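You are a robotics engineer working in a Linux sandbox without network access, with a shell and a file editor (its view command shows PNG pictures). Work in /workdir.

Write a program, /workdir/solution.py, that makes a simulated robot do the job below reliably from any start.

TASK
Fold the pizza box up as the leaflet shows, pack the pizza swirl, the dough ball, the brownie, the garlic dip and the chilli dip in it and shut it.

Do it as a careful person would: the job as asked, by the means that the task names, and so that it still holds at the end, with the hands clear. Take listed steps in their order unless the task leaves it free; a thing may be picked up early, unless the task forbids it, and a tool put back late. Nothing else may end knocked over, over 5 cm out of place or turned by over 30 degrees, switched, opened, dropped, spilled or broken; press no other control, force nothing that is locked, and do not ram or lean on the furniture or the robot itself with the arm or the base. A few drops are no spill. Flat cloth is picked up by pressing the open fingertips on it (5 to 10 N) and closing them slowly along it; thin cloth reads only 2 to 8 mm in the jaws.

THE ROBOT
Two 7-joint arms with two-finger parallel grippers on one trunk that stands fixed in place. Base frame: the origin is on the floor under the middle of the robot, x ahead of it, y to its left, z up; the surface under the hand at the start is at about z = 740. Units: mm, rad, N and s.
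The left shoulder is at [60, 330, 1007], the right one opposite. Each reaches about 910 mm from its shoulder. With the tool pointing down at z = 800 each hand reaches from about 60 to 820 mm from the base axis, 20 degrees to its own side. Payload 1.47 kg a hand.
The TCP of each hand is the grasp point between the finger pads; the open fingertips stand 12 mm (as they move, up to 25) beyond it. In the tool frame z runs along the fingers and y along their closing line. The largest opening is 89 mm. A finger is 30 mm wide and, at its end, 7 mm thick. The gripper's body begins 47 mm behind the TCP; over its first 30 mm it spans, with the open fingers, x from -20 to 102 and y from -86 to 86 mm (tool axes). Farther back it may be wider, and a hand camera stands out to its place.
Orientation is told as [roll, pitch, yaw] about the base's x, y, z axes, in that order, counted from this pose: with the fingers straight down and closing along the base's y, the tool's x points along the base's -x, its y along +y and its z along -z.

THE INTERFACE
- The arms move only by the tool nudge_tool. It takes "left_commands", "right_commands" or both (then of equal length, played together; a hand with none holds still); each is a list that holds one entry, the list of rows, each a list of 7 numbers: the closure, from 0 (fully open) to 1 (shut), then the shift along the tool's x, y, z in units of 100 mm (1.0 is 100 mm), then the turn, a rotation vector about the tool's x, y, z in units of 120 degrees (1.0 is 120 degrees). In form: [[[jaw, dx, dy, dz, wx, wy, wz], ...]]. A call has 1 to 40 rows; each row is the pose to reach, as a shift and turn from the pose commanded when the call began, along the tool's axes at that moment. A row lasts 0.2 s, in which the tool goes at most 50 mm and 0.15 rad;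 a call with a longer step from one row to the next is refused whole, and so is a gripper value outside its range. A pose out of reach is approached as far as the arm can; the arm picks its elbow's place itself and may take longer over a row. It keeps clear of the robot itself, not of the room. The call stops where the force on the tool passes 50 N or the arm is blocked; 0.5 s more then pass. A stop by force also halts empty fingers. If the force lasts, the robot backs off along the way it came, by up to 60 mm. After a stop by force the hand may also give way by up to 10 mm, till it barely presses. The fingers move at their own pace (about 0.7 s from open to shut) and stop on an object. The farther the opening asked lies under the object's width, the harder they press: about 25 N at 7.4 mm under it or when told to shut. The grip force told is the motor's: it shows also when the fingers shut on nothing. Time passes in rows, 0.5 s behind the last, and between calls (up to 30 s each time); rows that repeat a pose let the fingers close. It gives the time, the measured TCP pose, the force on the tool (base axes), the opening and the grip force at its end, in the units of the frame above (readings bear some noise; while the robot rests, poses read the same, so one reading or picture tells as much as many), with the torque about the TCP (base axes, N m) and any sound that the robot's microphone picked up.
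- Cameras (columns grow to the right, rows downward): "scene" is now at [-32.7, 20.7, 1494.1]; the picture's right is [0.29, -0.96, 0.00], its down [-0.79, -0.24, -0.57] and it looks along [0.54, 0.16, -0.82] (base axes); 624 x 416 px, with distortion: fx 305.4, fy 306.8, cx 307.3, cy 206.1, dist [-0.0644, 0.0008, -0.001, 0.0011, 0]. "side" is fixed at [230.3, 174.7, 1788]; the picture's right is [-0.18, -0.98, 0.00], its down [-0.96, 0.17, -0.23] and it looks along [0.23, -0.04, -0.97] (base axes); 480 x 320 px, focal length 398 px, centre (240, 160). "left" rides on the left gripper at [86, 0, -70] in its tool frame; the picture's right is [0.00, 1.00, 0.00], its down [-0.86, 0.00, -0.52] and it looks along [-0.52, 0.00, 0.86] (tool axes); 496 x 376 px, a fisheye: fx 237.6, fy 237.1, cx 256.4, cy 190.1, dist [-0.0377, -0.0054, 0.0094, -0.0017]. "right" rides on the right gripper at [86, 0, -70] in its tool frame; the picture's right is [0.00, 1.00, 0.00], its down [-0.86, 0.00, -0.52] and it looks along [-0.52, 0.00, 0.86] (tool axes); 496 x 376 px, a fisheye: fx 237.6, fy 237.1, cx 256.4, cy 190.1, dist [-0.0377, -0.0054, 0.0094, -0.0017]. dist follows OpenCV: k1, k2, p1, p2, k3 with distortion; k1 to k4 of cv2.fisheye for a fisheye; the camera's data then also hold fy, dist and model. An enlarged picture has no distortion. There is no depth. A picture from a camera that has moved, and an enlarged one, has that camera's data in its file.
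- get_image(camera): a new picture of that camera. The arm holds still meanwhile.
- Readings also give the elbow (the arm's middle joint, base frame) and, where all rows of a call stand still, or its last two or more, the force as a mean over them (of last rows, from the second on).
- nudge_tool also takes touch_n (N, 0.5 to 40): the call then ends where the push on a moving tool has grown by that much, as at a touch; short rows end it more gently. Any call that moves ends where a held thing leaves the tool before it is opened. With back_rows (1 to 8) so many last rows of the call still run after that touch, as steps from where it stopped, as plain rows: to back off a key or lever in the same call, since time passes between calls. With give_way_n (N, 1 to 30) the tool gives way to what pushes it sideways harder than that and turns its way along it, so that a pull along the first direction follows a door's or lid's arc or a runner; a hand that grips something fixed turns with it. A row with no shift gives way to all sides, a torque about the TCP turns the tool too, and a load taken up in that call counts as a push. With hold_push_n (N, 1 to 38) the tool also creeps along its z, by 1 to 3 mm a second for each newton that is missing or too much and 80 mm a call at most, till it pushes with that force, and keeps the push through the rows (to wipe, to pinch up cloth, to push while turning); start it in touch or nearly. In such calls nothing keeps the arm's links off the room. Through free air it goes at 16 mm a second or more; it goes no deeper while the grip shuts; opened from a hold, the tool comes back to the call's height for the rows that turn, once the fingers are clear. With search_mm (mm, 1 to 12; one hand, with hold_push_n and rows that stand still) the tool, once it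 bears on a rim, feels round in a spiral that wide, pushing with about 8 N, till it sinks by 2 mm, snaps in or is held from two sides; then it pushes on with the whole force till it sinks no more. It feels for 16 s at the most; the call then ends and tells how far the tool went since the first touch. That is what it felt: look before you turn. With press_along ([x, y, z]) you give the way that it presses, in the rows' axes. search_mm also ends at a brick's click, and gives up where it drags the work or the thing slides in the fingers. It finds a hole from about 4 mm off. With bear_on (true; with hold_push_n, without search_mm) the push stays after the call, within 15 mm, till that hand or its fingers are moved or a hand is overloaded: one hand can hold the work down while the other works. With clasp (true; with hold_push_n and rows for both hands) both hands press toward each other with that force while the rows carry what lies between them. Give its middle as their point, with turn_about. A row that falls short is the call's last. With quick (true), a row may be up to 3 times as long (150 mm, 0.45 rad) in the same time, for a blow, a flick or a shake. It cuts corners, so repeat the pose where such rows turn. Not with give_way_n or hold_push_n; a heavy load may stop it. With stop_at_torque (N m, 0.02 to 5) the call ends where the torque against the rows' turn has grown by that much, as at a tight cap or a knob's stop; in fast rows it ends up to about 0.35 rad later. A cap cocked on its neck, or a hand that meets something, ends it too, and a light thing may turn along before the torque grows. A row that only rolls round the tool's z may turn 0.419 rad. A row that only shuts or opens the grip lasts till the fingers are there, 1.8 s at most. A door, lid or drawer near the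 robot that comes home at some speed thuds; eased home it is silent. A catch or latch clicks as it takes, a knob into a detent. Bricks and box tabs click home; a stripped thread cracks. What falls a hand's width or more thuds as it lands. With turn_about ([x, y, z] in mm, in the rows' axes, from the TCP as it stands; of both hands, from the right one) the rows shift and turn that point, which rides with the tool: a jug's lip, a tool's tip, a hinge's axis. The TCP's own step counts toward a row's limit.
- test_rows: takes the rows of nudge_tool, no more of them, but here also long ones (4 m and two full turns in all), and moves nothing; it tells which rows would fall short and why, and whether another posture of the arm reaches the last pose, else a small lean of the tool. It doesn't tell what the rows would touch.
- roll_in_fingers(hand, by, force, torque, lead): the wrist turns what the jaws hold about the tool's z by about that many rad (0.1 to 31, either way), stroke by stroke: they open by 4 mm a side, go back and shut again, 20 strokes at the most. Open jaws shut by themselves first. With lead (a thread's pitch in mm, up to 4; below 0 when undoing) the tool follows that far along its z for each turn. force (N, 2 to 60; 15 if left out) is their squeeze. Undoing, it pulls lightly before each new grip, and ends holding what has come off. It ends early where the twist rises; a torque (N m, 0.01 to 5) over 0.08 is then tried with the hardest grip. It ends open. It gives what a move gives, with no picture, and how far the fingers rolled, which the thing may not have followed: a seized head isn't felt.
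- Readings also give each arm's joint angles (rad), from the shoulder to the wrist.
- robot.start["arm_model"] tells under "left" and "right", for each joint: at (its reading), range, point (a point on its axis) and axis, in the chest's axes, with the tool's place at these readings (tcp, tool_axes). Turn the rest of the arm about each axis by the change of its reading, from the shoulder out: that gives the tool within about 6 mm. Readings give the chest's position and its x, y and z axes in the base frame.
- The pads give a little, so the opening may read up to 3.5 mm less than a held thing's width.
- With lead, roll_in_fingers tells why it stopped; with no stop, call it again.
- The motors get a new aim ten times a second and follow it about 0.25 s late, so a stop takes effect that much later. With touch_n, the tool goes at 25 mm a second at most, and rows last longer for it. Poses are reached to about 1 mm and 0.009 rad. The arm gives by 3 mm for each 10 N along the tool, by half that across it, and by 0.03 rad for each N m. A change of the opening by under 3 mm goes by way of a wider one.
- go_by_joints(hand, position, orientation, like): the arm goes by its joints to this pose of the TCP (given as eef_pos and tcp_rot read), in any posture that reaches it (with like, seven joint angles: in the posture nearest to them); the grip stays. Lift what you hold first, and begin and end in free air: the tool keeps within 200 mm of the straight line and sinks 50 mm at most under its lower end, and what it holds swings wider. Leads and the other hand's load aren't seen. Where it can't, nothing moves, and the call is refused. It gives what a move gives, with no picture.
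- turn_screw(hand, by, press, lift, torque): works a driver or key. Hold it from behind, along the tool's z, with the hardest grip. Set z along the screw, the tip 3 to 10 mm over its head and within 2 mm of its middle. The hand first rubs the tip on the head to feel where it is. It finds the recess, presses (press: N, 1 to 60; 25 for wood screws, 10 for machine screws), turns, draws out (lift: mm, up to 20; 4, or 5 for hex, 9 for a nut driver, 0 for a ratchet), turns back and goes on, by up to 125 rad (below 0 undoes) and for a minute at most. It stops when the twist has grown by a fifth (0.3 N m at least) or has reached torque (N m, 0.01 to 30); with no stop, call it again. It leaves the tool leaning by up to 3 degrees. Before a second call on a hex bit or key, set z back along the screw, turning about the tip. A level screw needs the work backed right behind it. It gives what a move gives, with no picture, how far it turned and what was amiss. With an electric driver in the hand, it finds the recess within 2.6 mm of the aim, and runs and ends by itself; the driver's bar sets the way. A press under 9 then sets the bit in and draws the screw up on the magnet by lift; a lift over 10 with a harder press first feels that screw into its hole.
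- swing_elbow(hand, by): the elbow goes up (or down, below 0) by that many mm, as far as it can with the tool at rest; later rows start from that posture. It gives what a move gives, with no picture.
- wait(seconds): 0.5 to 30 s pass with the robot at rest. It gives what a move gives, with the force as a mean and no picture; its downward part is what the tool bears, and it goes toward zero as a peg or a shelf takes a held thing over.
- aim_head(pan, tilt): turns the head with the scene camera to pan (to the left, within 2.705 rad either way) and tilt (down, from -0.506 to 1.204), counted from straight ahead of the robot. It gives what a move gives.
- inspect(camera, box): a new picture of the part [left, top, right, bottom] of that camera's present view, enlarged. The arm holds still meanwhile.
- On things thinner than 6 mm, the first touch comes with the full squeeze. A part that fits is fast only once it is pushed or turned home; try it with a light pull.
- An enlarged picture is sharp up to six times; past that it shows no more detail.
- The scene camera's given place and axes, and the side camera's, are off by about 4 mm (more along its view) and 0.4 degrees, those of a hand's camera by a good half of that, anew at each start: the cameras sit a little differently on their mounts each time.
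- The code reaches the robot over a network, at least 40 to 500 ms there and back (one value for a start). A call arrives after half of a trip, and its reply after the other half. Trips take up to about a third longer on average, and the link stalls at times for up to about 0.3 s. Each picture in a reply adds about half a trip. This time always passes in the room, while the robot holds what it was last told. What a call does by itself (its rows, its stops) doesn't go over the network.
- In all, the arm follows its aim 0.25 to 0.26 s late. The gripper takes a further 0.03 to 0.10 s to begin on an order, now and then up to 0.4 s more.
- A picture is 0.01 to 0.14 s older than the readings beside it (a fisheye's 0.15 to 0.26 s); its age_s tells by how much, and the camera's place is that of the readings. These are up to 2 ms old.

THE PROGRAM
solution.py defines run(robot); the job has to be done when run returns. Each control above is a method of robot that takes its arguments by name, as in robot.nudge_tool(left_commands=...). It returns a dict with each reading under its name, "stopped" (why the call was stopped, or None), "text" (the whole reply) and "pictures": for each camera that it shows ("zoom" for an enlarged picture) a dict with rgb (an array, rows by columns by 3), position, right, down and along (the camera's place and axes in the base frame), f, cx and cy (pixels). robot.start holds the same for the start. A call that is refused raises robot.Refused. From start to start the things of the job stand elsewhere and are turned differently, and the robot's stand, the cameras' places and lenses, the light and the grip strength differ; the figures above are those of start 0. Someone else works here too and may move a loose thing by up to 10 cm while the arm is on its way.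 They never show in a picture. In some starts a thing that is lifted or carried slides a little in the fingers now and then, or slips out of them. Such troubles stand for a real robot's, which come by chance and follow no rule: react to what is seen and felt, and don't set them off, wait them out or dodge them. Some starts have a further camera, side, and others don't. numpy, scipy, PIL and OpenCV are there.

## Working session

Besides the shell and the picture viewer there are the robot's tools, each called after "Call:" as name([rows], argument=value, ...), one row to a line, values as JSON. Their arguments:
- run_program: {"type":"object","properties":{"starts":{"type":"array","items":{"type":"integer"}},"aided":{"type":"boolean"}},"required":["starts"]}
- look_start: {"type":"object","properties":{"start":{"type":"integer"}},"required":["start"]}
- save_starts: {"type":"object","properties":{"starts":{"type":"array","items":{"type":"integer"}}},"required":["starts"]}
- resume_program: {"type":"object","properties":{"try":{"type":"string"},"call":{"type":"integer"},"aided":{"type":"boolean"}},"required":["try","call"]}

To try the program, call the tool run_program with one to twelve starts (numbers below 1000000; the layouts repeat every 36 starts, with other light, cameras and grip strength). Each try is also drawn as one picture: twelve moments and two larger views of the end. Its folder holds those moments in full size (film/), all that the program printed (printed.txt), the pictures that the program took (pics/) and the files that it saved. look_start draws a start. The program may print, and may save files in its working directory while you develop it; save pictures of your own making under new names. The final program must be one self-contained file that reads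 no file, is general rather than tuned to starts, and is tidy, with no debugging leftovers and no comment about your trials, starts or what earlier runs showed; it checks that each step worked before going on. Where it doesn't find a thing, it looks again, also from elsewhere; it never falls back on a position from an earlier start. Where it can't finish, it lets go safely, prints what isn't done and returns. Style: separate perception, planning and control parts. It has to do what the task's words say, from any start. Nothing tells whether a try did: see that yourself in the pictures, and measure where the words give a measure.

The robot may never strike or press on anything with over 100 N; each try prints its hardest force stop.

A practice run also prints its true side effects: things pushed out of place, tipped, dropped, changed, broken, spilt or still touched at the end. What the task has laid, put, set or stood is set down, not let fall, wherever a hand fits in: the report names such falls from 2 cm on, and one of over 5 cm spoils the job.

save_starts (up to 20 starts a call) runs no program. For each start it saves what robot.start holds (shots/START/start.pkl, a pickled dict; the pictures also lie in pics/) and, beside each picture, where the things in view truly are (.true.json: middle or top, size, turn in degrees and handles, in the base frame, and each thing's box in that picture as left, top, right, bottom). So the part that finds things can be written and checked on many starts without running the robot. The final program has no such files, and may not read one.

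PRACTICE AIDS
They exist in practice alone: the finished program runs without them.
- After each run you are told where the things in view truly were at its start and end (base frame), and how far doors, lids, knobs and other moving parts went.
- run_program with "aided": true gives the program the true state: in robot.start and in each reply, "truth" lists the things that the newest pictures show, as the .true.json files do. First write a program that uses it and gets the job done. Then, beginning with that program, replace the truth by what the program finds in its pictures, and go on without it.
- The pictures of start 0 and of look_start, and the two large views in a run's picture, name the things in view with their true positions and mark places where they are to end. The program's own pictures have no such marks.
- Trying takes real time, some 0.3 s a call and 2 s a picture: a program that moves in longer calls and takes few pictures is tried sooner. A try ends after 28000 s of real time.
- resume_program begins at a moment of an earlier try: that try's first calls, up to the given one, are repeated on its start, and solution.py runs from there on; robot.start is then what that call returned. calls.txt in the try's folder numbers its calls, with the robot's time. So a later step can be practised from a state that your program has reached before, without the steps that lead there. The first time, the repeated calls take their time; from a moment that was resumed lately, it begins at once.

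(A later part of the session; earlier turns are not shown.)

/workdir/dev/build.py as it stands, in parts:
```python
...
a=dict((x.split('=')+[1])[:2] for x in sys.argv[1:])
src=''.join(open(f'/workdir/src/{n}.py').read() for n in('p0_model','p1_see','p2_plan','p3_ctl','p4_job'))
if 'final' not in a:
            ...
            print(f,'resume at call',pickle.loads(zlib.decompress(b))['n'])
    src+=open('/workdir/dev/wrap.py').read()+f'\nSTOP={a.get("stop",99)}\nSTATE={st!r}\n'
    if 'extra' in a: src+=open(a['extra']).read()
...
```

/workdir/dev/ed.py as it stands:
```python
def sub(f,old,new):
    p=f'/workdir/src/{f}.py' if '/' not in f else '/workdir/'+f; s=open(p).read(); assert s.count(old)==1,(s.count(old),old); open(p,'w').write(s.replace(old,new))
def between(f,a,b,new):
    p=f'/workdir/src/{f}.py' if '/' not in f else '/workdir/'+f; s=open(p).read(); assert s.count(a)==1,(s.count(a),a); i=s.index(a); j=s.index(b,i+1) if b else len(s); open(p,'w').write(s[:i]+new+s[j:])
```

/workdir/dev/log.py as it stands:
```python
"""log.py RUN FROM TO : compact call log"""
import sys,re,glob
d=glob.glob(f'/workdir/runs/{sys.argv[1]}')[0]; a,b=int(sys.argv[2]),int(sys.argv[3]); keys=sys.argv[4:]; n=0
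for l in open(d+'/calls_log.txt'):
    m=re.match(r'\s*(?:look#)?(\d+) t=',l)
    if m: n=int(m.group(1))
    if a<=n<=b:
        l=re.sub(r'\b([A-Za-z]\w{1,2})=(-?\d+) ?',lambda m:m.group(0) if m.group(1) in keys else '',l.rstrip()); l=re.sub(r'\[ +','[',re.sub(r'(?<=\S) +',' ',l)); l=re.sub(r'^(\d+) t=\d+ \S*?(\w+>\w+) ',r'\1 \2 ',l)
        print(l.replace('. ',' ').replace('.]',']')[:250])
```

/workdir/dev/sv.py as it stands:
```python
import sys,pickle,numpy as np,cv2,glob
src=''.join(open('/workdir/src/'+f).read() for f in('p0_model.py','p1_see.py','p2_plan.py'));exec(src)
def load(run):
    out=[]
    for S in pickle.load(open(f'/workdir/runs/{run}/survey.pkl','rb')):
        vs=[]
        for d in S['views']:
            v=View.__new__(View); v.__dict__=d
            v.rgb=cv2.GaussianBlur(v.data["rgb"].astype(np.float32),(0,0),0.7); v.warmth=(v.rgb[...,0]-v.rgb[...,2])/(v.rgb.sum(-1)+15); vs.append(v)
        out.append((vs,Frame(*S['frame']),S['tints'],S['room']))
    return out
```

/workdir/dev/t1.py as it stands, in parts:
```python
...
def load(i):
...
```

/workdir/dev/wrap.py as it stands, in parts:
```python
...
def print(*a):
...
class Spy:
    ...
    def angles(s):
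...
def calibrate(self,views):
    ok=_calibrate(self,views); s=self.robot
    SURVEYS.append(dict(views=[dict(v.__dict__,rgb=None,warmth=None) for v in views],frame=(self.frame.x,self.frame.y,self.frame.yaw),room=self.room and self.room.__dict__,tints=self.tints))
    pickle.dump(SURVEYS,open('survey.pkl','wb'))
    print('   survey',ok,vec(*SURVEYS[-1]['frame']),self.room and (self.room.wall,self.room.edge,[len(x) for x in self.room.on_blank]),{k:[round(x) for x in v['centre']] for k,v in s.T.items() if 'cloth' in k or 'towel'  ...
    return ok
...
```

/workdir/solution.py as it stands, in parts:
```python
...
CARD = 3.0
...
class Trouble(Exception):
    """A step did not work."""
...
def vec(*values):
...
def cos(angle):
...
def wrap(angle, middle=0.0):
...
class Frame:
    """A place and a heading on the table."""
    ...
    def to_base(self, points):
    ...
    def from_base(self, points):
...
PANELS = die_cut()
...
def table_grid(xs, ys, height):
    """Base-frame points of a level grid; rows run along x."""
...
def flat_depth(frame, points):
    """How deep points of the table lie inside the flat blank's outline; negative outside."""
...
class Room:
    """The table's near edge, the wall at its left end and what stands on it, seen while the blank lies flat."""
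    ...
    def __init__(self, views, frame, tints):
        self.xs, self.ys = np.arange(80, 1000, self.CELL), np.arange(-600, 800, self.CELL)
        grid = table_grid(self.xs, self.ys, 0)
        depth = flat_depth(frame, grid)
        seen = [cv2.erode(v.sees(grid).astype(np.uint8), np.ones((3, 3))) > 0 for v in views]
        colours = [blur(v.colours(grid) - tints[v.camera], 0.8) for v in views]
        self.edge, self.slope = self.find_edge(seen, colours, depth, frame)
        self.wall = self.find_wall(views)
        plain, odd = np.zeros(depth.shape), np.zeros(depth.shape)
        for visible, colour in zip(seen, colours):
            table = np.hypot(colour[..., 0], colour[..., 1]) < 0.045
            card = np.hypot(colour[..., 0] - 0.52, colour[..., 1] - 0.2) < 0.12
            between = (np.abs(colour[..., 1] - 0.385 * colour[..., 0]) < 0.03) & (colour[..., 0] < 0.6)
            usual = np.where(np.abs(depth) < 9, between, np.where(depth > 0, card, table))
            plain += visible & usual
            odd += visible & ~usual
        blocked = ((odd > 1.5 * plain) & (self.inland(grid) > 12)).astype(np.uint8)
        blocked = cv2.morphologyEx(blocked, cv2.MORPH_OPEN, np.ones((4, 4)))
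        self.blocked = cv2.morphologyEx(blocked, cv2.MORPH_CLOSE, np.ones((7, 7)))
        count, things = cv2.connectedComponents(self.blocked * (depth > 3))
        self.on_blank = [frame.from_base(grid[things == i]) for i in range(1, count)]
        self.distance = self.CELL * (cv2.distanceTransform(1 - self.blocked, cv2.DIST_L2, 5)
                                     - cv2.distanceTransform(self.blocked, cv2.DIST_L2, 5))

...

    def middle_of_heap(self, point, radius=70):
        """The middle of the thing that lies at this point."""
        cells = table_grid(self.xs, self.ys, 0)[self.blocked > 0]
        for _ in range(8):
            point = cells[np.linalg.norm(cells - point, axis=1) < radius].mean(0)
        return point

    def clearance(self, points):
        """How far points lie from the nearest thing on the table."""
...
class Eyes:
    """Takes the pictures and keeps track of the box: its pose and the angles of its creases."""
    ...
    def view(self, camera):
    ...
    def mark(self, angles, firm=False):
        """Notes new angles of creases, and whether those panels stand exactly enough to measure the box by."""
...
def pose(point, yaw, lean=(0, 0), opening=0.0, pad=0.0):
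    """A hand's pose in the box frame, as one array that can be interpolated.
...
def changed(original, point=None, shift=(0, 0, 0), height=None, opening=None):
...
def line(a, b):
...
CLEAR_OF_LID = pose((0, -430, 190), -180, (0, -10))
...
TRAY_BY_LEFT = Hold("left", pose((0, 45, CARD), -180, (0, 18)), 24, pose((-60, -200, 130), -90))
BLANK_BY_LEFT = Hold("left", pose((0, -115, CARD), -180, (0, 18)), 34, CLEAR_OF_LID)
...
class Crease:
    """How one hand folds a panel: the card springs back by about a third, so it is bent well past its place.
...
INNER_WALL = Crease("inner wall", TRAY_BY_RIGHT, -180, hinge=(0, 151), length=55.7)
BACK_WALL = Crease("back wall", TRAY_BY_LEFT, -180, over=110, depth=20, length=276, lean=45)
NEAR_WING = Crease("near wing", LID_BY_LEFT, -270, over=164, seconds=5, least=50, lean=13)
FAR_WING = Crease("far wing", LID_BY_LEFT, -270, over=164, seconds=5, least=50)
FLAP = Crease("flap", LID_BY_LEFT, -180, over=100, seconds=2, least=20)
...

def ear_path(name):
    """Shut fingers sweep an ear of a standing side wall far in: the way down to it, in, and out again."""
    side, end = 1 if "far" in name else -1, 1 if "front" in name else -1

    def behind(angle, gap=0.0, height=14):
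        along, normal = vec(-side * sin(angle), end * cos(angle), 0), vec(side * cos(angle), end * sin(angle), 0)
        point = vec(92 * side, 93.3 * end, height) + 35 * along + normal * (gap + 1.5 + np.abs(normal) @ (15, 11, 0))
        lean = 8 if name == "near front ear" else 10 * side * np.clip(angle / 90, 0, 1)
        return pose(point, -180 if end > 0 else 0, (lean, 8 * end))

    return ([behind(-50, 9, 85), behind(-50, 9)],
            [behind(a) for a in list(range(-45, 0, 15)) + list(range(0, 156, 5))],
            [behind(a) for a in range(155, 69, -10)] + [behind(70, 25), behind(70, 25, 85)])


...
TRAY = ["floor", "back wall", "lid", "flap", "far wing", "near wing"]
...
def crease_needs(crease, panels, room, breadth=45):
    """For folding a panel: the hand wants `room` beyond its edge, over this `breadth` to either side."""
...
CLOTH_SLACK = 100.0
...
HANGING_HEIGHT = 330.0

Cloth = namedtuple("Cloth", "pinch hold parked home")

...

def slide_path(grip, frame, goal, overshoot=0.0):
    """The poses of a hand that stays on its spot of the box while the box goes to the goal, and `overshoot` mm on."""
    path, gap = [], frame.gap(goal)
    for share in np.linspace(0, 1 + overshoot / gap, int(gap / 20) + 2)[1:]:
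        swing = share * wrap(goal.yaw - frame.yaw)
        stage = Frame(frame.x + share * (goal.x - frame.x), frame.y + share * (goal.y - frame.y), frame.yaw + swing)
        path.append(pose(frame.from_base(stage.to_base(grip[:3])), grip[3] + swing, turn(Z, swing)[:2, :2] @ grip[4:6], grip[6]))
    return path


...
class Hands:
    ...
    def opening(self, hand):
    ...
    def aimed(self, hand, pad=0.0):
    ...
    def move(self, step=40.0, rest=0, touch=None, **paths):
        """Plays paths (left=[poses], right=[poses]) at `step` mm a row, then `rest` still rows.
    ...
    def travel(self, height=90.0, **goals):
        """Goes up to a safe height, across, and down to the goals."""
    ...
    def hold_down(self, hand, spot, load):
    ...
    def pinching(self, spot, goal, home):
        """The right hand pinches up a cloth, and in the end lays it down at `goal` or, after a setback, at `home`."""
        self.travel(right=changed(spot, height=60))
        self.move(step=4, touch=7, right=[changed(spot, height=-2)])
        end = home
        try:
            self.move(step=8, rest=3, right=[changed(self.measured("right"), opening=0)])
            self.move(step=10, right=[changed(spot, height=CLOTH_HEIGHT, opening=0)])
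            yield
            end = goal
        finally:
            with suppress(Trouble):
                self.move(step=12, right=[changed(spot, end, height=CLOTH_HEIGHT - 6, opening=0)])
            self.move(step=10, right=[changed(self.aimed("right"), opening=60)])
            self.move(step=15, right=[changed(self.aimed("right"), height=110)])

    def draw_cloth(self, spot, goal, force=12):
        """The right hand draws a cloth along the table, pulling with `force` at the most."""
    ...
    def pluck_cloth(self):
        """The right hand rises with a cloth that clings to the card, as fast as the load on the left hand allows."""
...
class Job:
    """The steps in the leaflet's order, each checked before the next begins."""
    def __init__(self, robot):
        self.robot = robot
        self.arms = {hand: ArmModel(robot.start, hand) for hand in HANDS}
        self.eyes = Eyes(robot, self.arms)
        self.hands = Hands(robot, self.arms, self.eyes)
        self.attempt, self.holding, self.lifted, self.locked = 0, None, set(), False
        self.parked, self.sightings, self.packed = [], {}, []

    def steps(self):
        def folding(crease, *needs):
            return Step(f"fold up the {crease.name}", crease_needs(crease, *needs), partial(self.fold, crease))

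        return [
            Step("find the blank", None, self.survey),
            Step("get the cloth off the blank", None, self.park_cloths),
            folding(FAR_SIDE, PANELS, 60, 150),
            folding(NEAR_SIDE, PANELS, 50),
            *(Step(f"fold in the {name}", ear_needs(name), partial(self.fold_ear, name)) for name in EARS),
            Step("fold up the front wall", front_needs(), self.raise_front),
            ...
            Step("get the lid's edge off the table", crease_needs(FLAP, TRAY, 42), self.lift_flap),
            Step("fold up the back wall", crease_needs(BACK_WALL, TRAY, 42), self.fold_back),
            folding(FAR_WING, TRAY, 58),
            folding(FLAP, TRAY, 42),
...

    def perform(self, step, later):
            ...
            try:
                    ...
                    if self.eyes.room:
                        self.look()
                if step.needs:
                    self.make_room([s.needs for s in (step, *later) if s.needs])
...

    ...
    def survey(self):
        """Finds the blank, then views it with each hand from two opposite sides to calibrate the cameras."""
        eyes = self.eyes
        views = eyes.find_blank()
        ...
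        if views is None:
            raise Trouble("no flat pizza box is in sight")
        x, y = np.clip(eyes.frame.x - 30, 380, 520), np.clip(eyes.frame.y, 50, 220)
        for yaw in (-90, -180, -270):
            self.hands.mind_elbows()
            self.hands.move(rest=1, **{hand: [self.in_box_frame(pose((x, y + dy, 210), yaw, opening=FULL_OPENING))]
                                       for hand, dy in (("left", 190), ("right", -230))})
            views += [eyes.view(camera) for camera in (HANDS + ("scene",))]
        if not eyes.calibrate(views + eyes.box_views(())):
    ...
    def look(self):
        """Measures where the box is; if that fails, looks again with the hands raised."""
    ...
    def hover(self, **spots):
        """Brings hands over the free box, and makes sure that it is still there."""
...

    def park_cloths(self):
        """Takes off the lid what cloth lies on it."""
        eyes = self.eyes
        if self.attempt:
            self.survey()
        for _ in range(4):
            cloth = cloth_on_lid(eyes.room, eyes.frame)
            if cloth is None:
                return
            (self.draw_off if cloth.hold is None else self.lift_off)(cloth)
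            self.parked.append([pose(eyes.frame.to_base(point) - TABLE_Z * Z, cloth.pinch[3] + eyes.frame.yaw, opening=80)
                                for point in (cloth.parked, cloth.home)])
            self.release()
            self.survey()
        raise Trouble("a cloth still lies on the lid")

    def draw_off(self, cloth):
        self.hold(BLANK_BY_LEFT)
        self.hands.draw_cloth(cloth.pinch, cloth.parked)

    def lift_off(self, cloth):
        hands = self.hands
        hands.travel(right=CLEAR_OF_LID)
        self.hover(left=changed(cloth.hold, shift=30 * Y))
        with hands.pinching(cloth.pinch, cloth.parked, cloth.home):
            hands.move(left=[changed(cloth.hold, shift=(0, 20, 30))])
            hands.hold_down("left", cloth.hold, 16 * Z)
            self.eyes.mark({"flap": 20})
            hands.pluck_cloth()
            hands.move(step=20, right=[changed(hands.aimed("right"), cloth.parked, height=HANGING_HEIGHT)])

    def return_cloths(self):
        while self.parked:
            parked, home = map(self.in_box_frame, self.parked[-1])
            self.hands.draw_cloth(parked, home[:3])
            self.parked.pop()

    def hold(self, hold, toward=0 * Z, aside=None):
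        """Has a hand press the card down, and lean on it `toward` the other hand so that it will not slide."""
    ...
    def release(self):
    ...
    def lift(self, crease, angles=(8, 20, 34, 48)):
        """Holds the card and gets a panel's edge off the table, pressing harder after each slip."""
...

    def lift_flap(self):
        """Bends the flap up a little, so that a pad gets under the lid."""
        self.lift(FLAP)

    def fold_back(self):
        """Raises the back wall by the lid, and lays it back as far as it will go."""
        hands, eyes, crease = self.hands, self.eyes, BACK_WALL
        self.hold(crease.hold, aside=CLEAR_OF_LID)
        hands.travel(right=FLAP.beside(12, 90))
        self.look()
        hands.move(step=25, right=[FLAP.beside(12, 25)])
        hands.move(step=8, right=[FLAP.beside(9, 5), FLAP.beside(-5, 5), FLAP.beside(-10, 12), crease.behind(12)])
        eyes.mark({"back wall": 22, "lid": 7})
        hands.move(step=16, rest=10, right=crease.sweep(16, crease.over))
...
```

```bash
cd /workdir && sed -n 98,228p src/p1_see.py
```

```text
def search_box(views, angles, guess, yaws, radius):
    """Coarse pose of the box: its shadow on the table plane is matched to where the card shows."""
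    step, half = 4.0, 420
    xs = guess.x + np.arange(-half - radius, half + radius + 1, step)
    ys = guess.y + np.arange(-half - radius, half + radius + 1, step)
    grid, places = table_grid(xs, ys, CARD), folded(angles)
    evidence = [((2 * np.clip(v.sample(v.cardness(guess), v.project(grid)), 0, 1) - 1) * v.sees(grid)).astype(np.float32)
                for v in views]
    best = (-np.inf, guess)
    for yaw in yaws:
        frame, score = Frame(guess.x, guess.y, yaw), 0
        for view, seen in zip(views, evidence):
            shape = np.zeros((int(2 * half / step) + 1,) * 2, np.float32)
            for name, panel in PANELS.items():
                points = frame.to_base(placed(places, name, panel.rim + CARD * Z))
                drop = np.maximum(view.position[2] - points[:, 2:], 20)
                shadow = view.position + (points - view.position) * (view.position[2] - TABLE_Z - CARD) / drop
                cells = (shadow - frame.origin + half)[:, 1::-1] / step
                cv2.fillPoly(shape, [np.round(cells).astype(np.int32)], 1)
            score = score + cv2.matchTemplate(seen, 2 * shape - cv2.dilate(shape, np.ones((11, 11))), cv2.TM_CCORR)
        i, j = np.unravel_index(np.argmax(score), score.shape)
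        if score[i, j] > best[0]:
            best = (score[i, j], Frame(xs[i] + half, ys[j] + half, yaw))
    return best[1]


Edges = namedtuple("Edges", "view points normals pixels weights expected")


def match_edges(view, frame, angles, firm, gate):
    """Finds in the picture the outline of the firm panels, within `gate` mm of where it is expected."""
    places, cardness = folded(angles), view.cardness(frame)
    low, high, outer, ahead = (np.concatenate([placed(places, n, offset(PANELS[n])) for n in firm]) for offset in (
        lambda p: p.rim, lambda p: p.rim + CARD * Z, lambda p: p.rim + p.normal,
        lambda p: p.rim + np.cross(Z, p.normal)))
    at_low, at_high, at_outer, at_ahead = (view.project(frame.to_base(p)) for p in (low, high, outer, ahead))
    normals = unit(at_ahead - at_low)[:, ::-1] * (1, -1)
    normals *= np.sign(np.sum(normals * (at_outer - at_low), 1))[:, None]
    upper = (np.sum(normals * (at_high - at_low), 1) > 0)[:, None]
    points, pixels = np.where(upper, high, low), np.where(upper, at_high, at_low)
    scale = view.pixels_per_mm(frame.to_base(points))
    span = np.maximum(2.5 * scale, 2.0)

    def along(image, offsets):
        return view.sample(image, pixels[:, None] + normals[:, None] * offsets[..., None])

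    loose = view.silhouette(frame, angles, [n for n in PANELS if n not in firm])
    clear = view.sample(cv2.distanceTransform(255 - loose, cv2.DIST_L2, 3), pixels) > 10 * scale
    keep = along(view.silhouette(frame, angles, firm), span[:, None] * vec(0.7, 1.5, 3)).max(1) < 128
    keep &= clear & view.sees(frame.to_base(points))
    offsets = np.maximum(gate * scale, 1.5)[:, None] * np.linspace(-1, 1, 25)
    level = along(cardness, offsets) - 0.5
    falls = (level[:, :-1] > 0) & (level[:, 1:] <= 0)
    falls &= (along(cardness, offsets - span[:, None]) > 0.65)[:, :-1]
    falls &= (along(cardness, offsets + span[:, None]) < 0.35)[:, 1:]
    i, k = np.arange(len(points)), np.argmin(np.where(falls, np.abs(offsets[:, :-1]), np.inf), 1)
    share = level[i, k] / np.maximum(level[i, k] - level[i, k + 1], 1e-6)
    found = pixels + normals * (offsets[i, k] + share * (offsets[i, k + 1] - offsets[i, k]))[:, None]
    ok = keep & falls.any(1)
    return Edges(view, points[ok], normals[ok], found[ok], 1 / np.hypot(0.4, 0.5 * scale[ok]), keep.sum())


def fit_box(views, angles, firm, guess, calibrate=False):
    """The pose that lays the model's outline on the pictures' edges, or None where they don't bear it out.

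    With `calibrate`, the mounting errors of the cameras are fitted along with it.
    """
    mounts = views[0].mounts
    cameras = sorted({v.camera for v in views}) if calibrate else []
    spread = np.concatenate([[30, 30, 10]] + [vec(3, 3, 3, 0.3, 0.3, 0.3) * (0.6 if c in HANDS else 1) for c in cameras])
    prior = np.r_[guess.x, guess.y, guess.yaw, np.zeros(6 * len(cameras))]
    values = np.concatenate([prior[:3]] + [mounts[c] for c in cameras])

    def misfit(trial, matches):
        for i, camera in enumerate(cameras):
            mounts[camera] = trial[3 + 6 * i:9 + 6 * i]
        frame = Frame(*trial[:3])
        errors = np.concatenate([np.sum((m.view.project(frame.to_base(m.points)) - m.pixels) * m.normals, 1) * m.weights
                                 for m in matches])
        return np.r_[errors / (1 + errors ** 2 / 2) ** 0.25 / 3, (trial - prior) / spread]

    for gate in (14, 8, 4, 2.5):
        matches = [match_edges(v, Frame(*values[:3]), angles, firm, gate) for v in views]
        result = least_squares(misfit, values, args=(matches,), x_scale=spread, max_nfev=12)
        values = result.x
    misfit(values, matches)
    doubt = np.sqrt(np.diag(np.linalg.inv(result.jac[:, :3].T @ result.jac[:, :3])))
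    share = sum(len(m.points) for m in matches) / max(1, sum(m.expected for m in matches))
    return Frame(*values[:3]) if share > 0.45 and max(doubt[0], doubt[1], 3 * doubt[2]) < 1.0 else None


def possible_angles(views, frame, angles, name, candidates):
    """The candidate angles at which a panel would not cover anything that shows as bare table."""
    pictures = [v.cardness(frame) for v in views]
    bare = []
    for angle in candidates:
        places = folded({**angles, name: angle})
        parts = [name] if "side" in name else [n for n in carried_by(name) if "wing" not in n or n == name]
        points = frame.to_base(np.concatenate([placed(places, n, PANELS[n].face) for n in parts]))
        misses = np.any([(v.sample(c, v.project(points)) < 0.3) & v.sees(points) for v, c in zip(views, pictures)], 0)
        bare.append(misses.mean())
    return candidates[np.array(bare) < min(bare) + 0.02]


def blur(image, sigma):
    return cv2.GaussianBlur(image, (0, 0), sigma)


def ramp(values, zero, one):
    return np.clip((values - zero) / (one - zero), 0, 1)


def flat_depth(frame, points):
    """How deep points of the table lie inside the flat blank's outline; negative outside."""
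    cell, corner = 2.0, vec(-200, -430)
    mask = np.zeros((200, 350), np.uint8)
    for panel in PANELS.values():
        cv2.fillPoly(mask, [np.round((panel.outline - corner)[:, ::-1] / cell).astype(np.int32)], 1)
    mask = cv2.morphologyEx(mask, cv2.MORPH_CLOSE, np.ones((5, 5)))
    depth = cv2.distanceTransform(mask, cv2.DIST_L2, 3) - cv2.distanceTransform(1 - mask, cv2.DIST_L2, 3)
    return cell * View.sample(depth, (frame.from_base(points)[..., :2] - corner)[..., ::-1] / cell)


def table_tints(views, frame):
    """For each camera, the colour of the bare table around the flat blank."""
    points = frame.to_base(np.mgrid[-190:190:5, -400:240:5, 0:1].reshape(3, -1).T)
    points = points[np.abs(flat_depth(frame, points) + 20) < 14]
    return {camera: np.median(np.concatenate([v.colours(points)[v.sees(points)] for v in views if v.camera == camera]), 0)
            for camera in {v.camera for v in views}}
```

```bash
cd /workdir && python dev/w6.py 080_start27 080_start21 ; f() { sed -E 's/ y-?[0-9]+ l\[[^]]*\]//g; s/ e-?[0-9]+,-?[0-9]+,[0-9]+//g; s/ +/ /g; s/Fs=.*f3=[0-9]+//' | cut -c1-190; }; python dev/log.py 080_start27 28 44 | f;  echo; python dev/log.py 080_start32 352 380 | f; echo;  python dev/log.py 080_start13 25 40 | f
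```

```text
28 pinching>travel | L(still) n0 [0.5 -114.6 3.1] w0.0 F[-0.1 0.4 33.9] | R n16 [-34.2 -399.8 60.9] w75.2 F[-0.1 -0.6 -0.5]
29 __enter__>pinching | L(still) n0 [0.7 -114.7 4.1] w0.0 F[-0.8 1.5 4.5] | R n16 [-33.8 -399.5 5 ] w75.5 F[-0 0.1 2.3]
 ! stopped in row 16 (right hand): the force on the tool changed by as much as was asked; the commanded pose now lies on the row's line, as far along as the tool got
30 press>bear | L n6 [0.7 -114.4 3.3] w0.0 F[0.7 0.5 18.1]
31 press>bear | L n6 [0.6 -114.4 3.2] w0.0 F[1 -1.5 31.8]
32 __enter__>pinching | L(still) n0 [0.6 -114.4 3.2] w0.0 F[-0.7 -0.4 32.8] | R n13 [-33 -399 6] w12.0 F[-0.7 -0.4 3.6]
33 __enter__>pinching | L(still) n0 [0.6 -114.4 3.2] w0.0 F[0.5 -0.8 30.9] | R n3 [-33.6 -399.1 26.5] w11.9 F[0.6 0.7 0.1] 
34 draw_cloth>push | L(still) n0 [0.6 -114.4 3.1] w0.0 F[0.3 -1.2 32.3] | R n9 [-33.2 -441.3 26.1] w9.3 F[1.1 0.8 -0.3] 
35 draw_cloth>push | L(still) n0 [0.6 -114.4 3.2] w0.0 F[0.5 -1.3 31 ] | R n9 [-33.5 -473.3 25.8] w8.7 F[1.5 4.3 -0.9] 
36 draw_cloth>push | L(still) n0 [0.7 -114.4 3.2] w0.0 F[0.3 -0.5 31.4] | R n7 [-33.6 -492.9 26.7] w3.4 F[0.5 0.2 -0.5] 
37 draw_cloth>push | L(still) n0 [0.6 -114.4 3.2] w0.0 F[0.9 -1.2 32.3] | R n6 [-33.5 -523.9 26.2] w3.4 F[-0.4 1.1 -0.5] 
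38 draw_cloth>push | L(still) n0 [0.6 -114.4 3.2] w0.0 F[0.8 0.3 32.4] | R n3 [-34 -538.4 25.4] w3.4 F[-0 1.1 -0.2] 
39 __exit__>pinching | L(still) n0 [0.6 -114.4 3.1] w0.0 F[0.6 0.1 32.4] | R n2 [-33.8 -553.2 19.5] w3.4 F[0.9 2.2 0.1] 
40 __exit__>pinching | L(still) n0 [0.6 -114.4 3.2] w0.0 F[0.5 -0.3 32.6] | R n6 [-34.4 -554.6 20.6] w60.1 F[-0.1 -0 0.9] 
41 __exit__>pinching | L(still) n0 [0.6 -114.4 3.2] w0.0 F[0.4 -0.4 32.7] | R n6 [-33.5 -553.9 111.3] w60.1 F[-0.5 0.2 0.2] 
42 release>let_go | L n7 [1.7 -114.3 13.2] w0.0 F[-1.3 -0.2 0.5] 
43 park_cloths>release | L n3 [0.8 -114.8 95.9] w0.0 F[0.7 -0.2 0.1] 

352 lift>hold | L n16 [-0.4 -244 16.2] w0.1 F[-0.3 1.1 0.9] 
353 hold_down>touch_down | L n1 [0 -244.6 10.9] w0.1 F[-0.1 -0.6 0.4] 
354 hold_down>touch_down | L n8 [0 -244.5 5.2] w0.1 F[-0.4 -0.1 0.3] 
 ! stopped in row 6 (left hand): the force on the tool changed by as much as was asked; the commanded pose now lies on the row's line, as far along as the tool got
355 press>bear | L n6 [-0.4 -244.3 3.7] w0.1 F[1.7 0.1 17.3] 
356 press>bear | L n6 [-0.4 -244.3 3.4] w0.1 F[1.8 5.4 32.9] 
357 lift>travel | L(still) n0 [-0.4 -244.3 3.4] w0.1 F[0.6 4.5 33.9] | R n5 [-1.8 -366.6 91.7] w39.9 F[0.1 0.4 0.5] 
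 look#359 t=611 [430.8 150.9 -1.2] moved [-0.2 -0.3 0.1] err [-0.2 0.9 -0.2] tilt 0 
360 lift_edge>travel | L(still) n0 [-0.6 -244 3.4] w0.1 F[0.9 4.9 33.9] | R n5 [0.9 -364.4 12.7] w39.9 F[-0.8 0.3 0.4] 
361 lift>lift_edge | L(still) n0 [-0.6 -244 3.4] w0.1 F[1.1 6.4 33.3] | R n6 [-0.4 -363 3.2] w39.9 F[0.4 -0.6 3.4] 
362 lift_edge>push | L(still) n0 [-0.6 -244 3.4] w0.1 F[-0 6.2 34 ] | R n12 [-1.1 -353.1 3 ] w41.9 F[-1.4 -12.4 7.5] 
363 lift_edge>push | L(still) n0 [-0.6 -244 3.4] w0.1 F[1.2 4.4 33.3] | R n6 [-0.9 -349.2 12.5] w41.9 F[-2.2 -11.5 5.9] 
364 lift_edge>push | L(still) n0 [-0.6 -244 3.4] w0.1 F[0.9 5.7 34 ] | R n6 [0.5 -339.7 19.7] w40.9 F[0.2 -5.3 4 ] 
365 lift_edge>push | L(still) n0 [-0.6 -244 3.4] w0.1 F[1.4 5.8 34.1] | R n6 [1.3 -324.9 20.8] w40.3 F[-0.4 -4.1 2.5] 
366 lift_edge>push | L(still) n0 [-0.6 -244 3.4] w0.1 F[1.2 6.1 33.2] | R n6 [-0.4 -315.2 11.9] w40.9 F[-1 -4.8 3 ] 
367 lift>lift_edge | L(still) n0 [-0.6 -244.2 3.4] w0.1 F[2.2 3.2 32.5] | R n5 [1.8 -339.2 0.4] w41.2 F[0.2 5.3 9.8] 
== 11 fold up the back wall
368 release>travel | L(still) n0 [-1 -244.9 5 ] w0.1 F[-2.3 -0.5 3.5] | R n8 [0.1 -344.1 18.3] w39.0 F[0.9 0.3 0 ] 
 ! stopped in row 3 (right hand): the held thing left the tool; the commanded pose is now the measured one
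369 press>bear | L n6 [-1 -244.8 3.9] w0.1 F[1.6 2.1 18.7] 
370 press>bear | L n6 [-1 -244.8 3.6] w0.1 F[2 4.4 34.1] 
371 release>travel | L(still) n0 [-1 -244.8 3.6] w0.1 F[0.6 5.1 33.5] | R n2 [1.2 -344.5 89.2] w39.0 F[0.2 -0.3 -0.2] 
372 release>travel | L(still) n0 [-1 -244.8 3.6] w0.1 F[1.4 4.8 34.2] | R n5 [-1.2 -430 189.6] w0.2 F[0.8 0 -1 ] 
373 release>let_go | L n7 [-1.6 -246.1 12.8] w0.1 F[0.4 -0.4 0.3] 
374 hold>release | L n26 [0 -178.1 124.9] w0.1 F[0.4 0.7 -0.7] 
375 hold>travel | R n3 [-1.4 -431.2 189.7] w0.2 F[0.4 0.6 -0.4] 
376 hover>travel | L n8 [1.1 45.2 90.2] w0.1 F[-0.4 -0 0.7] 
 look#379 t=647 [430.4 150.8 -1.3] moved [-0.4 -0.1 -0.1] err [0.4 0.8 -0.3] tilt 0 
380 fold_back>hold | L n3 [0.4 44.9 27.4] w0.1 F[-1.1 0.2 0.6] 

25 __enter__>pinching | R n16 [30.5 -353.5 7.4] w75.2 F[-0.5 0.2 4.1] 
 ! stopped in row 16 (right hand): the force on the tool changed by as much as was asked; the commanded pose now lies on the row's line, as far along as the tool got
26 __enter__>pinching | R n13 [30.2 -354.1 8.5] w8.7 F[0.2 -0.1 3.2] 
27 __enter__>pinching | R n2 [28.5 -353.9 26 ] w4.4 F[0.2 0.3 -0.6] 
28 park_cloths>lift_off | L n2 [28.5 -276 32.9] w0.0 F[0.2 -0.8 0 ] 
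29 hold_down>touch_down | L n1 [29.4 -295.7 11.3] w0.0 F[-0.3 1.4 2.6] 
30 hold_down>touch_down | L n8 [29.8 -295.4 10.7] w0.0 F[-0.3 -0.1 2.4] 
 ! stopped in row 4 (left hand): the force on the tool changed by as much as was asked; the commanded pose now lies on the row's line, as far along as the tool got
31 press>bear | L n5 [29.1 -295.4 8.5] w0.0 F[0.5 -0.8 7 ] 
32 press>bear | L n5 [28.5 -294.8 7 ] w0.0 F[2 -1.1 12.6] 
33 press>bear | L n4 [28.6 -295 7.4] w0.0 F[-0.6 -0.1 18.3] 
34 lift_off>pluck_cloth | L(still) n0 [27.8 -296.9 9.5] w0.0 F[-0.9 -1.1 19.5] | R n3 [27.4 -353.2 41.4] w3.9 F[1.8 3.4 -14.1] 
35 lift_off>pluck_cloth | L(still) n0 [27.8 -301 15.8] w0.0 F[-3 -3.7 29.3] | R n3 [25.7 -352.5 60 ] w3.9 F[2.8 6.6 -20.6] 
36 lift_off>pluck_cloth | L(still) n0 [28.1 -302.1 18.1] w0.0 F[-1.9 -3.2 30.2] | R n3 [25.5 -352.7 77.8] w3.3 F[2 6.9 -21.3] 
37 lift_off>pluck_cloth | L(still) n0 [28.7 -302.7 20.5] w0.0 F[-3.5 -3.6 33.3] | R n3 [25 -352.6 93.8] w3.3 F[2.4 5.9 -25.1] 
38 lift_off>pluck_cloth | L(still) n0 [28.2 -295.8 8.4] w0.0 F[0.3 -2.4 17.4] | R n2 [27.9 -353.4 120.5] w2.0 F[0.9 1.4 -4.5] 
39 lift_off>pluck_cloth | L(still) n0 [28.6 -297.6 11.2] w0.0 F[-1.3 -1.6 21.3] | R n3 [25.9 -352.7 134.2] w2.0 F[0.4 3.1 -15.6] 
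40 lift_off>pluck_cloth | L(still) n0 [29.4 -299.8 18.1] w0.0 F[-3.7 0.6 31.2] | R n3 [24.2 -353 151.5] w2.0 F[1.9 2.9 -21.8] 
```

View /workdir/v.png

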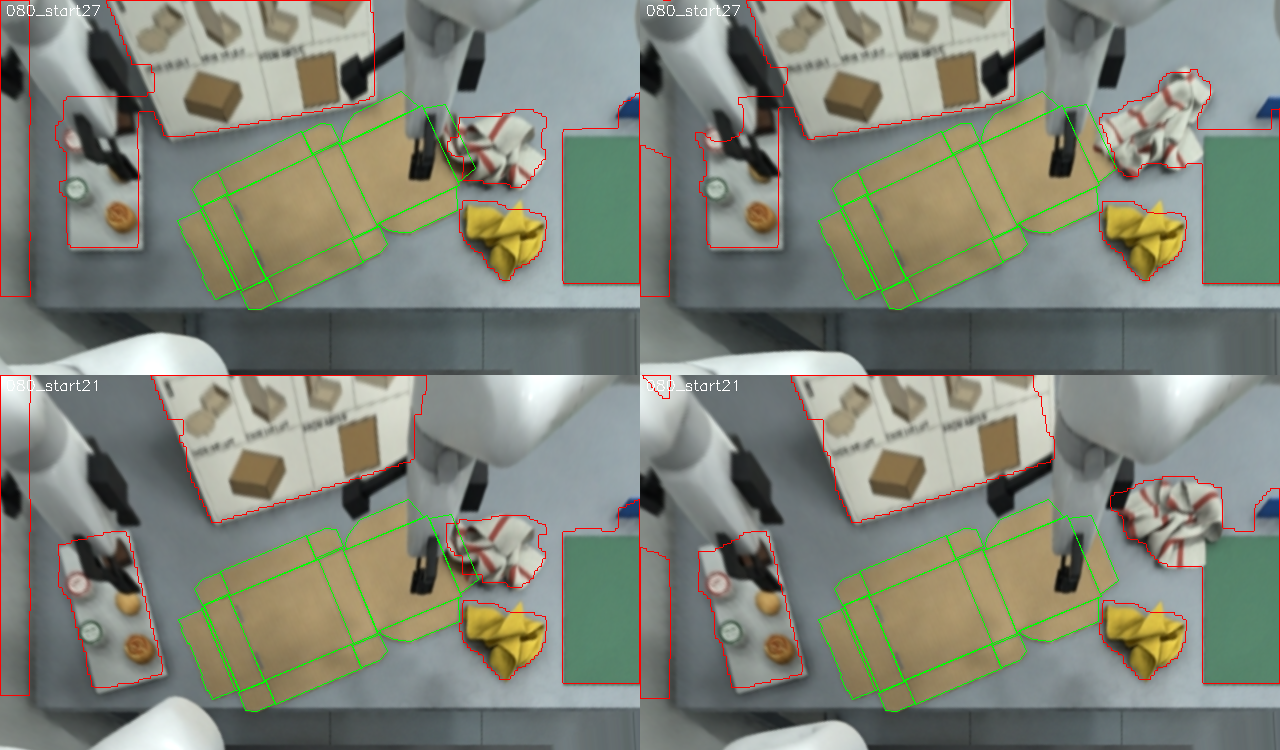

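```bash
cd /workdir && cp -r src dev/src_080 && cat > /tmp/ed1.py <<'EOF'
exec(open('/workdir/dev/ed.py').read())
sub('p1_see','''        count, things = cv2.connectedComponents(self.blocked * (depth > 3))
        self.on_blank = [frame.from_base(grid[things == i]) for i in range(1, count)]
''','')
sub('p1_see','''    def middle_of_heap(''','''    def overlaps(self, frame, depth):
        """For each thing that reaches this deep into the flat blank's outline, those of its points, in the box frame."""
        grid = table_grid(self.xs, self.ys, 0)
        count, things = cv2.connectedComponents(self.blocked * (flat_depth(frame, grid) > depth))
        return [frame.from_base(grid[things == i]) for i in range(1, count)]

    def middle_of_heap(''')
between('p2_plan','Cloth = namedtuple(','def slide_path(','''Parking = namedtuple("Parking", "place home yaw")
Cloth = namedtuple("Cloth", "pinch hold parking")


def cloth_on_lid(room, frame, parkings):
    """How to get the largest cloth on the lid off it, or None. One that was parked must not even touch the card.

    Where it lies on the flap alone, it is pinched beside the card and drawn off. Where it lies over the flap's crease,
    it is pinched there and lifted off, while the other hand keeps the lid down at `hold`.
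    """
    def parking_of(points):
        return next((p for p in parkings if abs(frame.from_base(p.home)[0] - points[:, 0].mean()) < 65), None)

    overlaps = room.overlaps(frame, 3) + [o for o in room.overlaps(frame, -9) if parking_of(o)]
    overlap = max((o for o in overlaps if len(o) > 5 and o[:, 1].min() < -300), key=len, default=None)
    if overlap is None:
        return None
    spots = np.mgrid[-190:191:4, -420:-340:3, 0:1].reshape(3, -1).T
    swept = spots[:, None] + line((-45, 0, 0), (45, 0, 0))
    cost = 1000 * (flat_depth(Frame(), swept + 20 * Y).max(1) > 0) - 50 * (room.clearance(frame.to_base(swept)) < 0).mean(1)
    spot, hold = spots[np.argmin(cost + np.linalg.norm(spots - overlap.mean(0), axis=1))], None
    middle, reach = frame.from_base(room.middle_of_heap(frame.to_base(overlap.mean(0)))), overlap[:, 1].max()
    parking = parking_of(overlap) or Parking(frame.to_base(spot - (reach - spot[1] + CLOTH_SLACK) * Y),
                                             frame.to_base(vec(spot[0], middle[1], 0)), frame.yaw)
    if np.sum((overlap[:, 1] > PANELS["flap"].hinge[1]) & (abs(overlap[:, 0]) < 75)) > 5:
        x = np.clip(overlap[overlap[:, 1] > reach - 25, 0].mean(), -45, 45)
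        spot, hold = vec(x, reach - 35, 0), pose((x, reach + 22, CARD), -180, (0, 42))
    return Cloth(pinch_at(spot), hold, parking)


def pinch_at(point, yaw=0):
    return pose(point, yaw - 270, opening=78)


''')
between('p4_job','    def park_cloths(self):','    def hold(self, hold','''    def park_cloths(self):
        """Takes off the lid what cloth lies on it."""
        eyes = self.eyes
        for count in range(5):
            if count or self.attempt:
                self.map_table(self.look())
            cloth = cloth_on_lid(eyes.room, eyes.frame, self.parkings)
            if cloth is None:
                return
            (self.draw_off if cloth.hold is None else self.lift_off)(cloth)
            self.parkings = [p for p in self.parkings if p is not cloth.parking] + [cloth.parking]
            self.release()
        raise Trouble("a cloth still lies on the lid")

    def draw_off(self, cloth):
        self.hold(BLANK_BY_LEFT)
        self.hands.draw_cloth(cloth.pinch, self.eyes.frame.from_base(cloth.parking.place))

    def lift_off(self, cloth):
        hands = self.hands
        hands.travel(right=CLEAR_OF_LID)
        self.hover(left=changed(cloth.hold, shift=30 * Y))
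        place, home = map(self.eyes.frame.from_base, cloth.parking[:2])
        with hands.pinching(cloth.pinch, place, home):
            hands.move(left=[changed(cloth.hold, shift=(0, 20, 30))])
            hands.hold_down("left", cloth.hold, 16 * Z)
            self.eyes.mark({"flap": 20})
            hands.pluck_cloth()
            hands.move(step=20, right=[changed(hands.aimed("right"), place, height=HANGING_HEIGHT)])

    def return_cloths(self):
        frame = self.eyes.frame
        while self.parkings:
            place, home, yaw = self.parkings[-1]
            self.hands.draw_cloth(pinch_at(frame.from_base(place), yaw - frame.yaw), frame.from_base(home))
            self.parkings.pop()

''')
sub('p4_job','self.parked, self.sightings','self.parkings, self.sightings')
sub('p4_job','self.map_table(self.look())','self.look()\n                self.map_table([])')
sub('p4_job','''        """Finds the blank, then views it with each hand from two opposite sides to calibrate the cameras."""
''','''        """Finds the blank, if need be with the head turned, and maps the table."""
''')
sub('p4_job','''            raise Trouble("no flat pizza box is in sight")
''','''            raise Trouble("no flat pizza box is in sight")
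        self.map_table(views)

    def map_table(self, views):
        """Views the blank with each hand from several sides, to calibrate the cameras and to see what lies around it."""
        eyes = self.eyes
''')
sub('p3_ctl','''            yield
            end = goal
''','''            yield
            if self.opening("right") < 1:
                raise Trouble("the cloth is not between the fingers")
            end = goal
''')
between('p4_job','    def lift_flap(self):','        self.hold(crease.hold, aside=CLEAR_OF_LID)','''    def lift_flap(self):
        """Bends the flap up a little, unless it is bent already, so that a pad gets under the lid."""
        if "flap" in self.eyes.angles:
            self.hands.travel(right=CLEAR_OF_LID)
            if self.eyes.angle_range(self.look(), "flap")[0] >= 10:
                self.lifted.add("flap")
                return
        self.lift(FLAP)

    def fold_back(self):
        """Raises the back wall by the lid, and lays it back as far as it will go."""
        hands, eyes, crease = self.hands, self.eyes, back_wall(min(25 + 25 * self.attempt, 75))
''')
sub('p4_job','crease_needs(BACK_WALL, TRAY, 42)','crease_needs(back_wall(25), TRAY, 42)')
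sub('p2_plan','''BACK_WALL = Crease("back wall", TRAY_BY_LEFT, -180, over=110, depth=20, length=276, lean=45)
''','')
sub('p2_plan','''def ear_path(name):''','''def back_wall(flap_angle):
    """The back wall is raised by the far end of the lid, which is the nearer the more the flap is bent."""
    return Crease("back wall", TRAY_BY_LEFT, -180, over=110, depth=20, length=236 + 44 * cos(flap_angle), lean=45)


def ear_path(name):''')
sub('dev/wrap.py','[len(x) for x in self.room.on_blank]','[len(x) for x in self.room.overlaps(self.frame,3)]')
EOF
python /tmp/ed1.py; cat > dev/x_cloth.py <<'EOF'

_col=cloth_on_lid
def cloth_on_lid(room,frame,p):
    c=_col(room,frame,p); print('   cloth',c and (c.pinch[:2],c.hold is not None,frame.from_base(c.parking.place),frame.from_base(c.parking.home),c.parking.home)); return c
_ar=Eyes.angle_range
def angle_range(self,views,name,*a,**k):
    r=_ar(self,views,name,*a,**k)
    if name in('flap','back wall'): print('   angle',name,r,self.robot.angles())
    return r
Eyes.angle_range=angle_range
_ret=Job.return_cloths
def return_cloths(self):
    _ret(self)
    for c in ('scene','right'): self.eyes.view(c)
    print('  cloths',{k:[round(x) for x in v['centre']] for k,v in self.robot.T.items() if 'cloth' in k or 'towel' in k})
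Job.return_cloths=return_cloths
EOF
python dev/build.py extra=dev/x_cloth.py; grep -n "BACK_WALL\|on_blank" solution.py; python - <<'EOF'
import pickle,glob,numpy as np
np.set_printoptions(precision=0,suppress=True,linewidth=200)
exec(''.join(open(f'/workdir/src/{n}.py').read() for n in('p0_model','p1_see','p2_plan')))
for f in sorted(glob.glob('/workdir/runs/07[689]*/survey.pkl')+glob.glob('/workdir/runs/080*/survey.pkl')):
    P=[]; o=''
    for s in pickle.load(open(f,'rb')):
        r=Room.__new__(Room); r.__dict__=s['room']; F=Frame(*s['frame']); c=cloth_on_lid(r,F,P)
        o+=' | '+str(c and (c.pinch[:2],c.hold is not None,'same' if any(c.parking is p for p in P) else 'new'))
        if c: P=[p for p in P if p is not c.parking]+[c.parking]
    print(f[14:26],o.replace('array',''))
EOF
```

```text
2020 lines
076_start13/  | (([  29., -354.]), True, 'new')
076_start27/  | (([ -30., -399.]), False, 'new') | None
076_start32/  | (([  45., -318.]), True, 'new')
076_start57/  | (([   6., -399.]), False, 'new') | None
076_start93/  | (([   2., -399.]), False, 'new') | None
078_start13/  | (([  27., -354.]), True, 'new')
078_start19/  | (([  22., -399.]), False, 'new') | None
078_start21/  | (([   6., -399.]), False, 'new') | (([ -22., -405.]), False, 'same') | None
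078_start26/  | (([  34., -399.]), False, 'new') | None
078_start27/  | (([ -34., -399.]), False, 'new') | None
078_start32/  | (([  45., -318.]), True, 'new')
079_start13/  | (([  28., -354.]), True, 'new') | (([ 138., -345.]), False, 'new') | (([ 138., -345.]), False, 'same')
079_start32/  | (([  45., -318.]), True, 'new')
079_start68/  | (([  45., -321.]), True, 'new')
080_start13/  | (([  29., -353.]), True, 'new')
080_start19/  | (([  22., -399.]), False, 'new') | None
080_start21/  | (([   6., -399.]), False, 'new') | None
080_start27/  | (([ -34., -399.]), False, 'new') | (([ -54., -399.]), False, 'same')
080_start32/  | (([  45., -318.]), True, 'new') | (([  41., -337.]), True, 'same') | (([ -86., -399.]), False, 'new') | None
080_start49/  | (([  30., -351.]), True, 'new')
080_start68/  | (([  45., -321.]), True, 'new') | (([  32., -300.]), True, 'same') | None
```

```bash
cd /workdir && cat > /tmp/ed1.py <<'EOF'
exec(open('/workdir/dev/ed.py').read())
sub('p4_job','self.map_table([])','self.map_table()')
sub('p4_job','self.map_table(views)','self.map_table(*views)')
sub('p4_job','def map_table(self, views):','def map_table(self, *earlier_views):')
sub('p4_job','''to see what lies around it."""
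        eyes = self.eyes
''','''to see what lies around it."""
        eyes, views = self.eyes, list(earlier_views)
''')
EOF
python /tmp/ed1.py; python dev/build.py extra=dev/x_cloth.py; grep -n "def survey" -A32 src/p4_job.py
```

```text
2020 lines
81:    def survey(self):
82-        """Finds the blank, if need be with the head turned, and maps the table."""
83-        eyes = self.eyes
84-        views = eyes.find_blank()
85-        for pan in (0.3, -0.3, 0.9):
86-            if views is None:
87-                self.robot.aim_head(pan=pan, tilt=0.95)
88-                views = eyes.find_blank()
89-        if views is None:
90-            raise Trouble("no flat pizza box is in sight")
91-        self.map_table(*views)
92-
93-    def map_table(self, *earlier_views):
94-        """Views the blank with each hand from several sides, to calibrate the cameras and to see what lies around it."""
95-        eyes, views = self.eyes, list(earlier_views)
96-        x, y = np.clip(eyes.frame.x - 30, 380, 520), np.clip(eyes.frame.y, 50, 220)
97-        for yaw in (-90, -180, -270):
98-            self.hands.mind_elbows()
99-            self.hands.move(rest=1, **{hand: [self.in_box_frame(pose((x, y + dy, 210), yaw, opening=FULL_OPENING))]
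100-                                       for hand, dy in (("left", 190), ("right", -230))})
101-            views += [eyes.view(camera) for camera in (HANDS + ("scene",))]
102-        if not eyes.calibrate(views + eyes.box_views(())):
103-            raise Trouble("the pictures of the blank do not agree")
104-
105-    def look(self):
106-        """Measures where the box is; if that fails, looks again with the hands raised."""
107-        hands = self.hands
108-        views = self.eyes.locate(hands.free(), held=bool(hands.pressing))
109-        if views is None:
110-            hands.move(rest=1, **{hand: [changed(hands.aimed(hand), height=190)] for hand in hands.free()})
111-            views = self.eyes.locate()
112-        if views is None:
113-            raise Trouble("the box is not where it can be seen")
```

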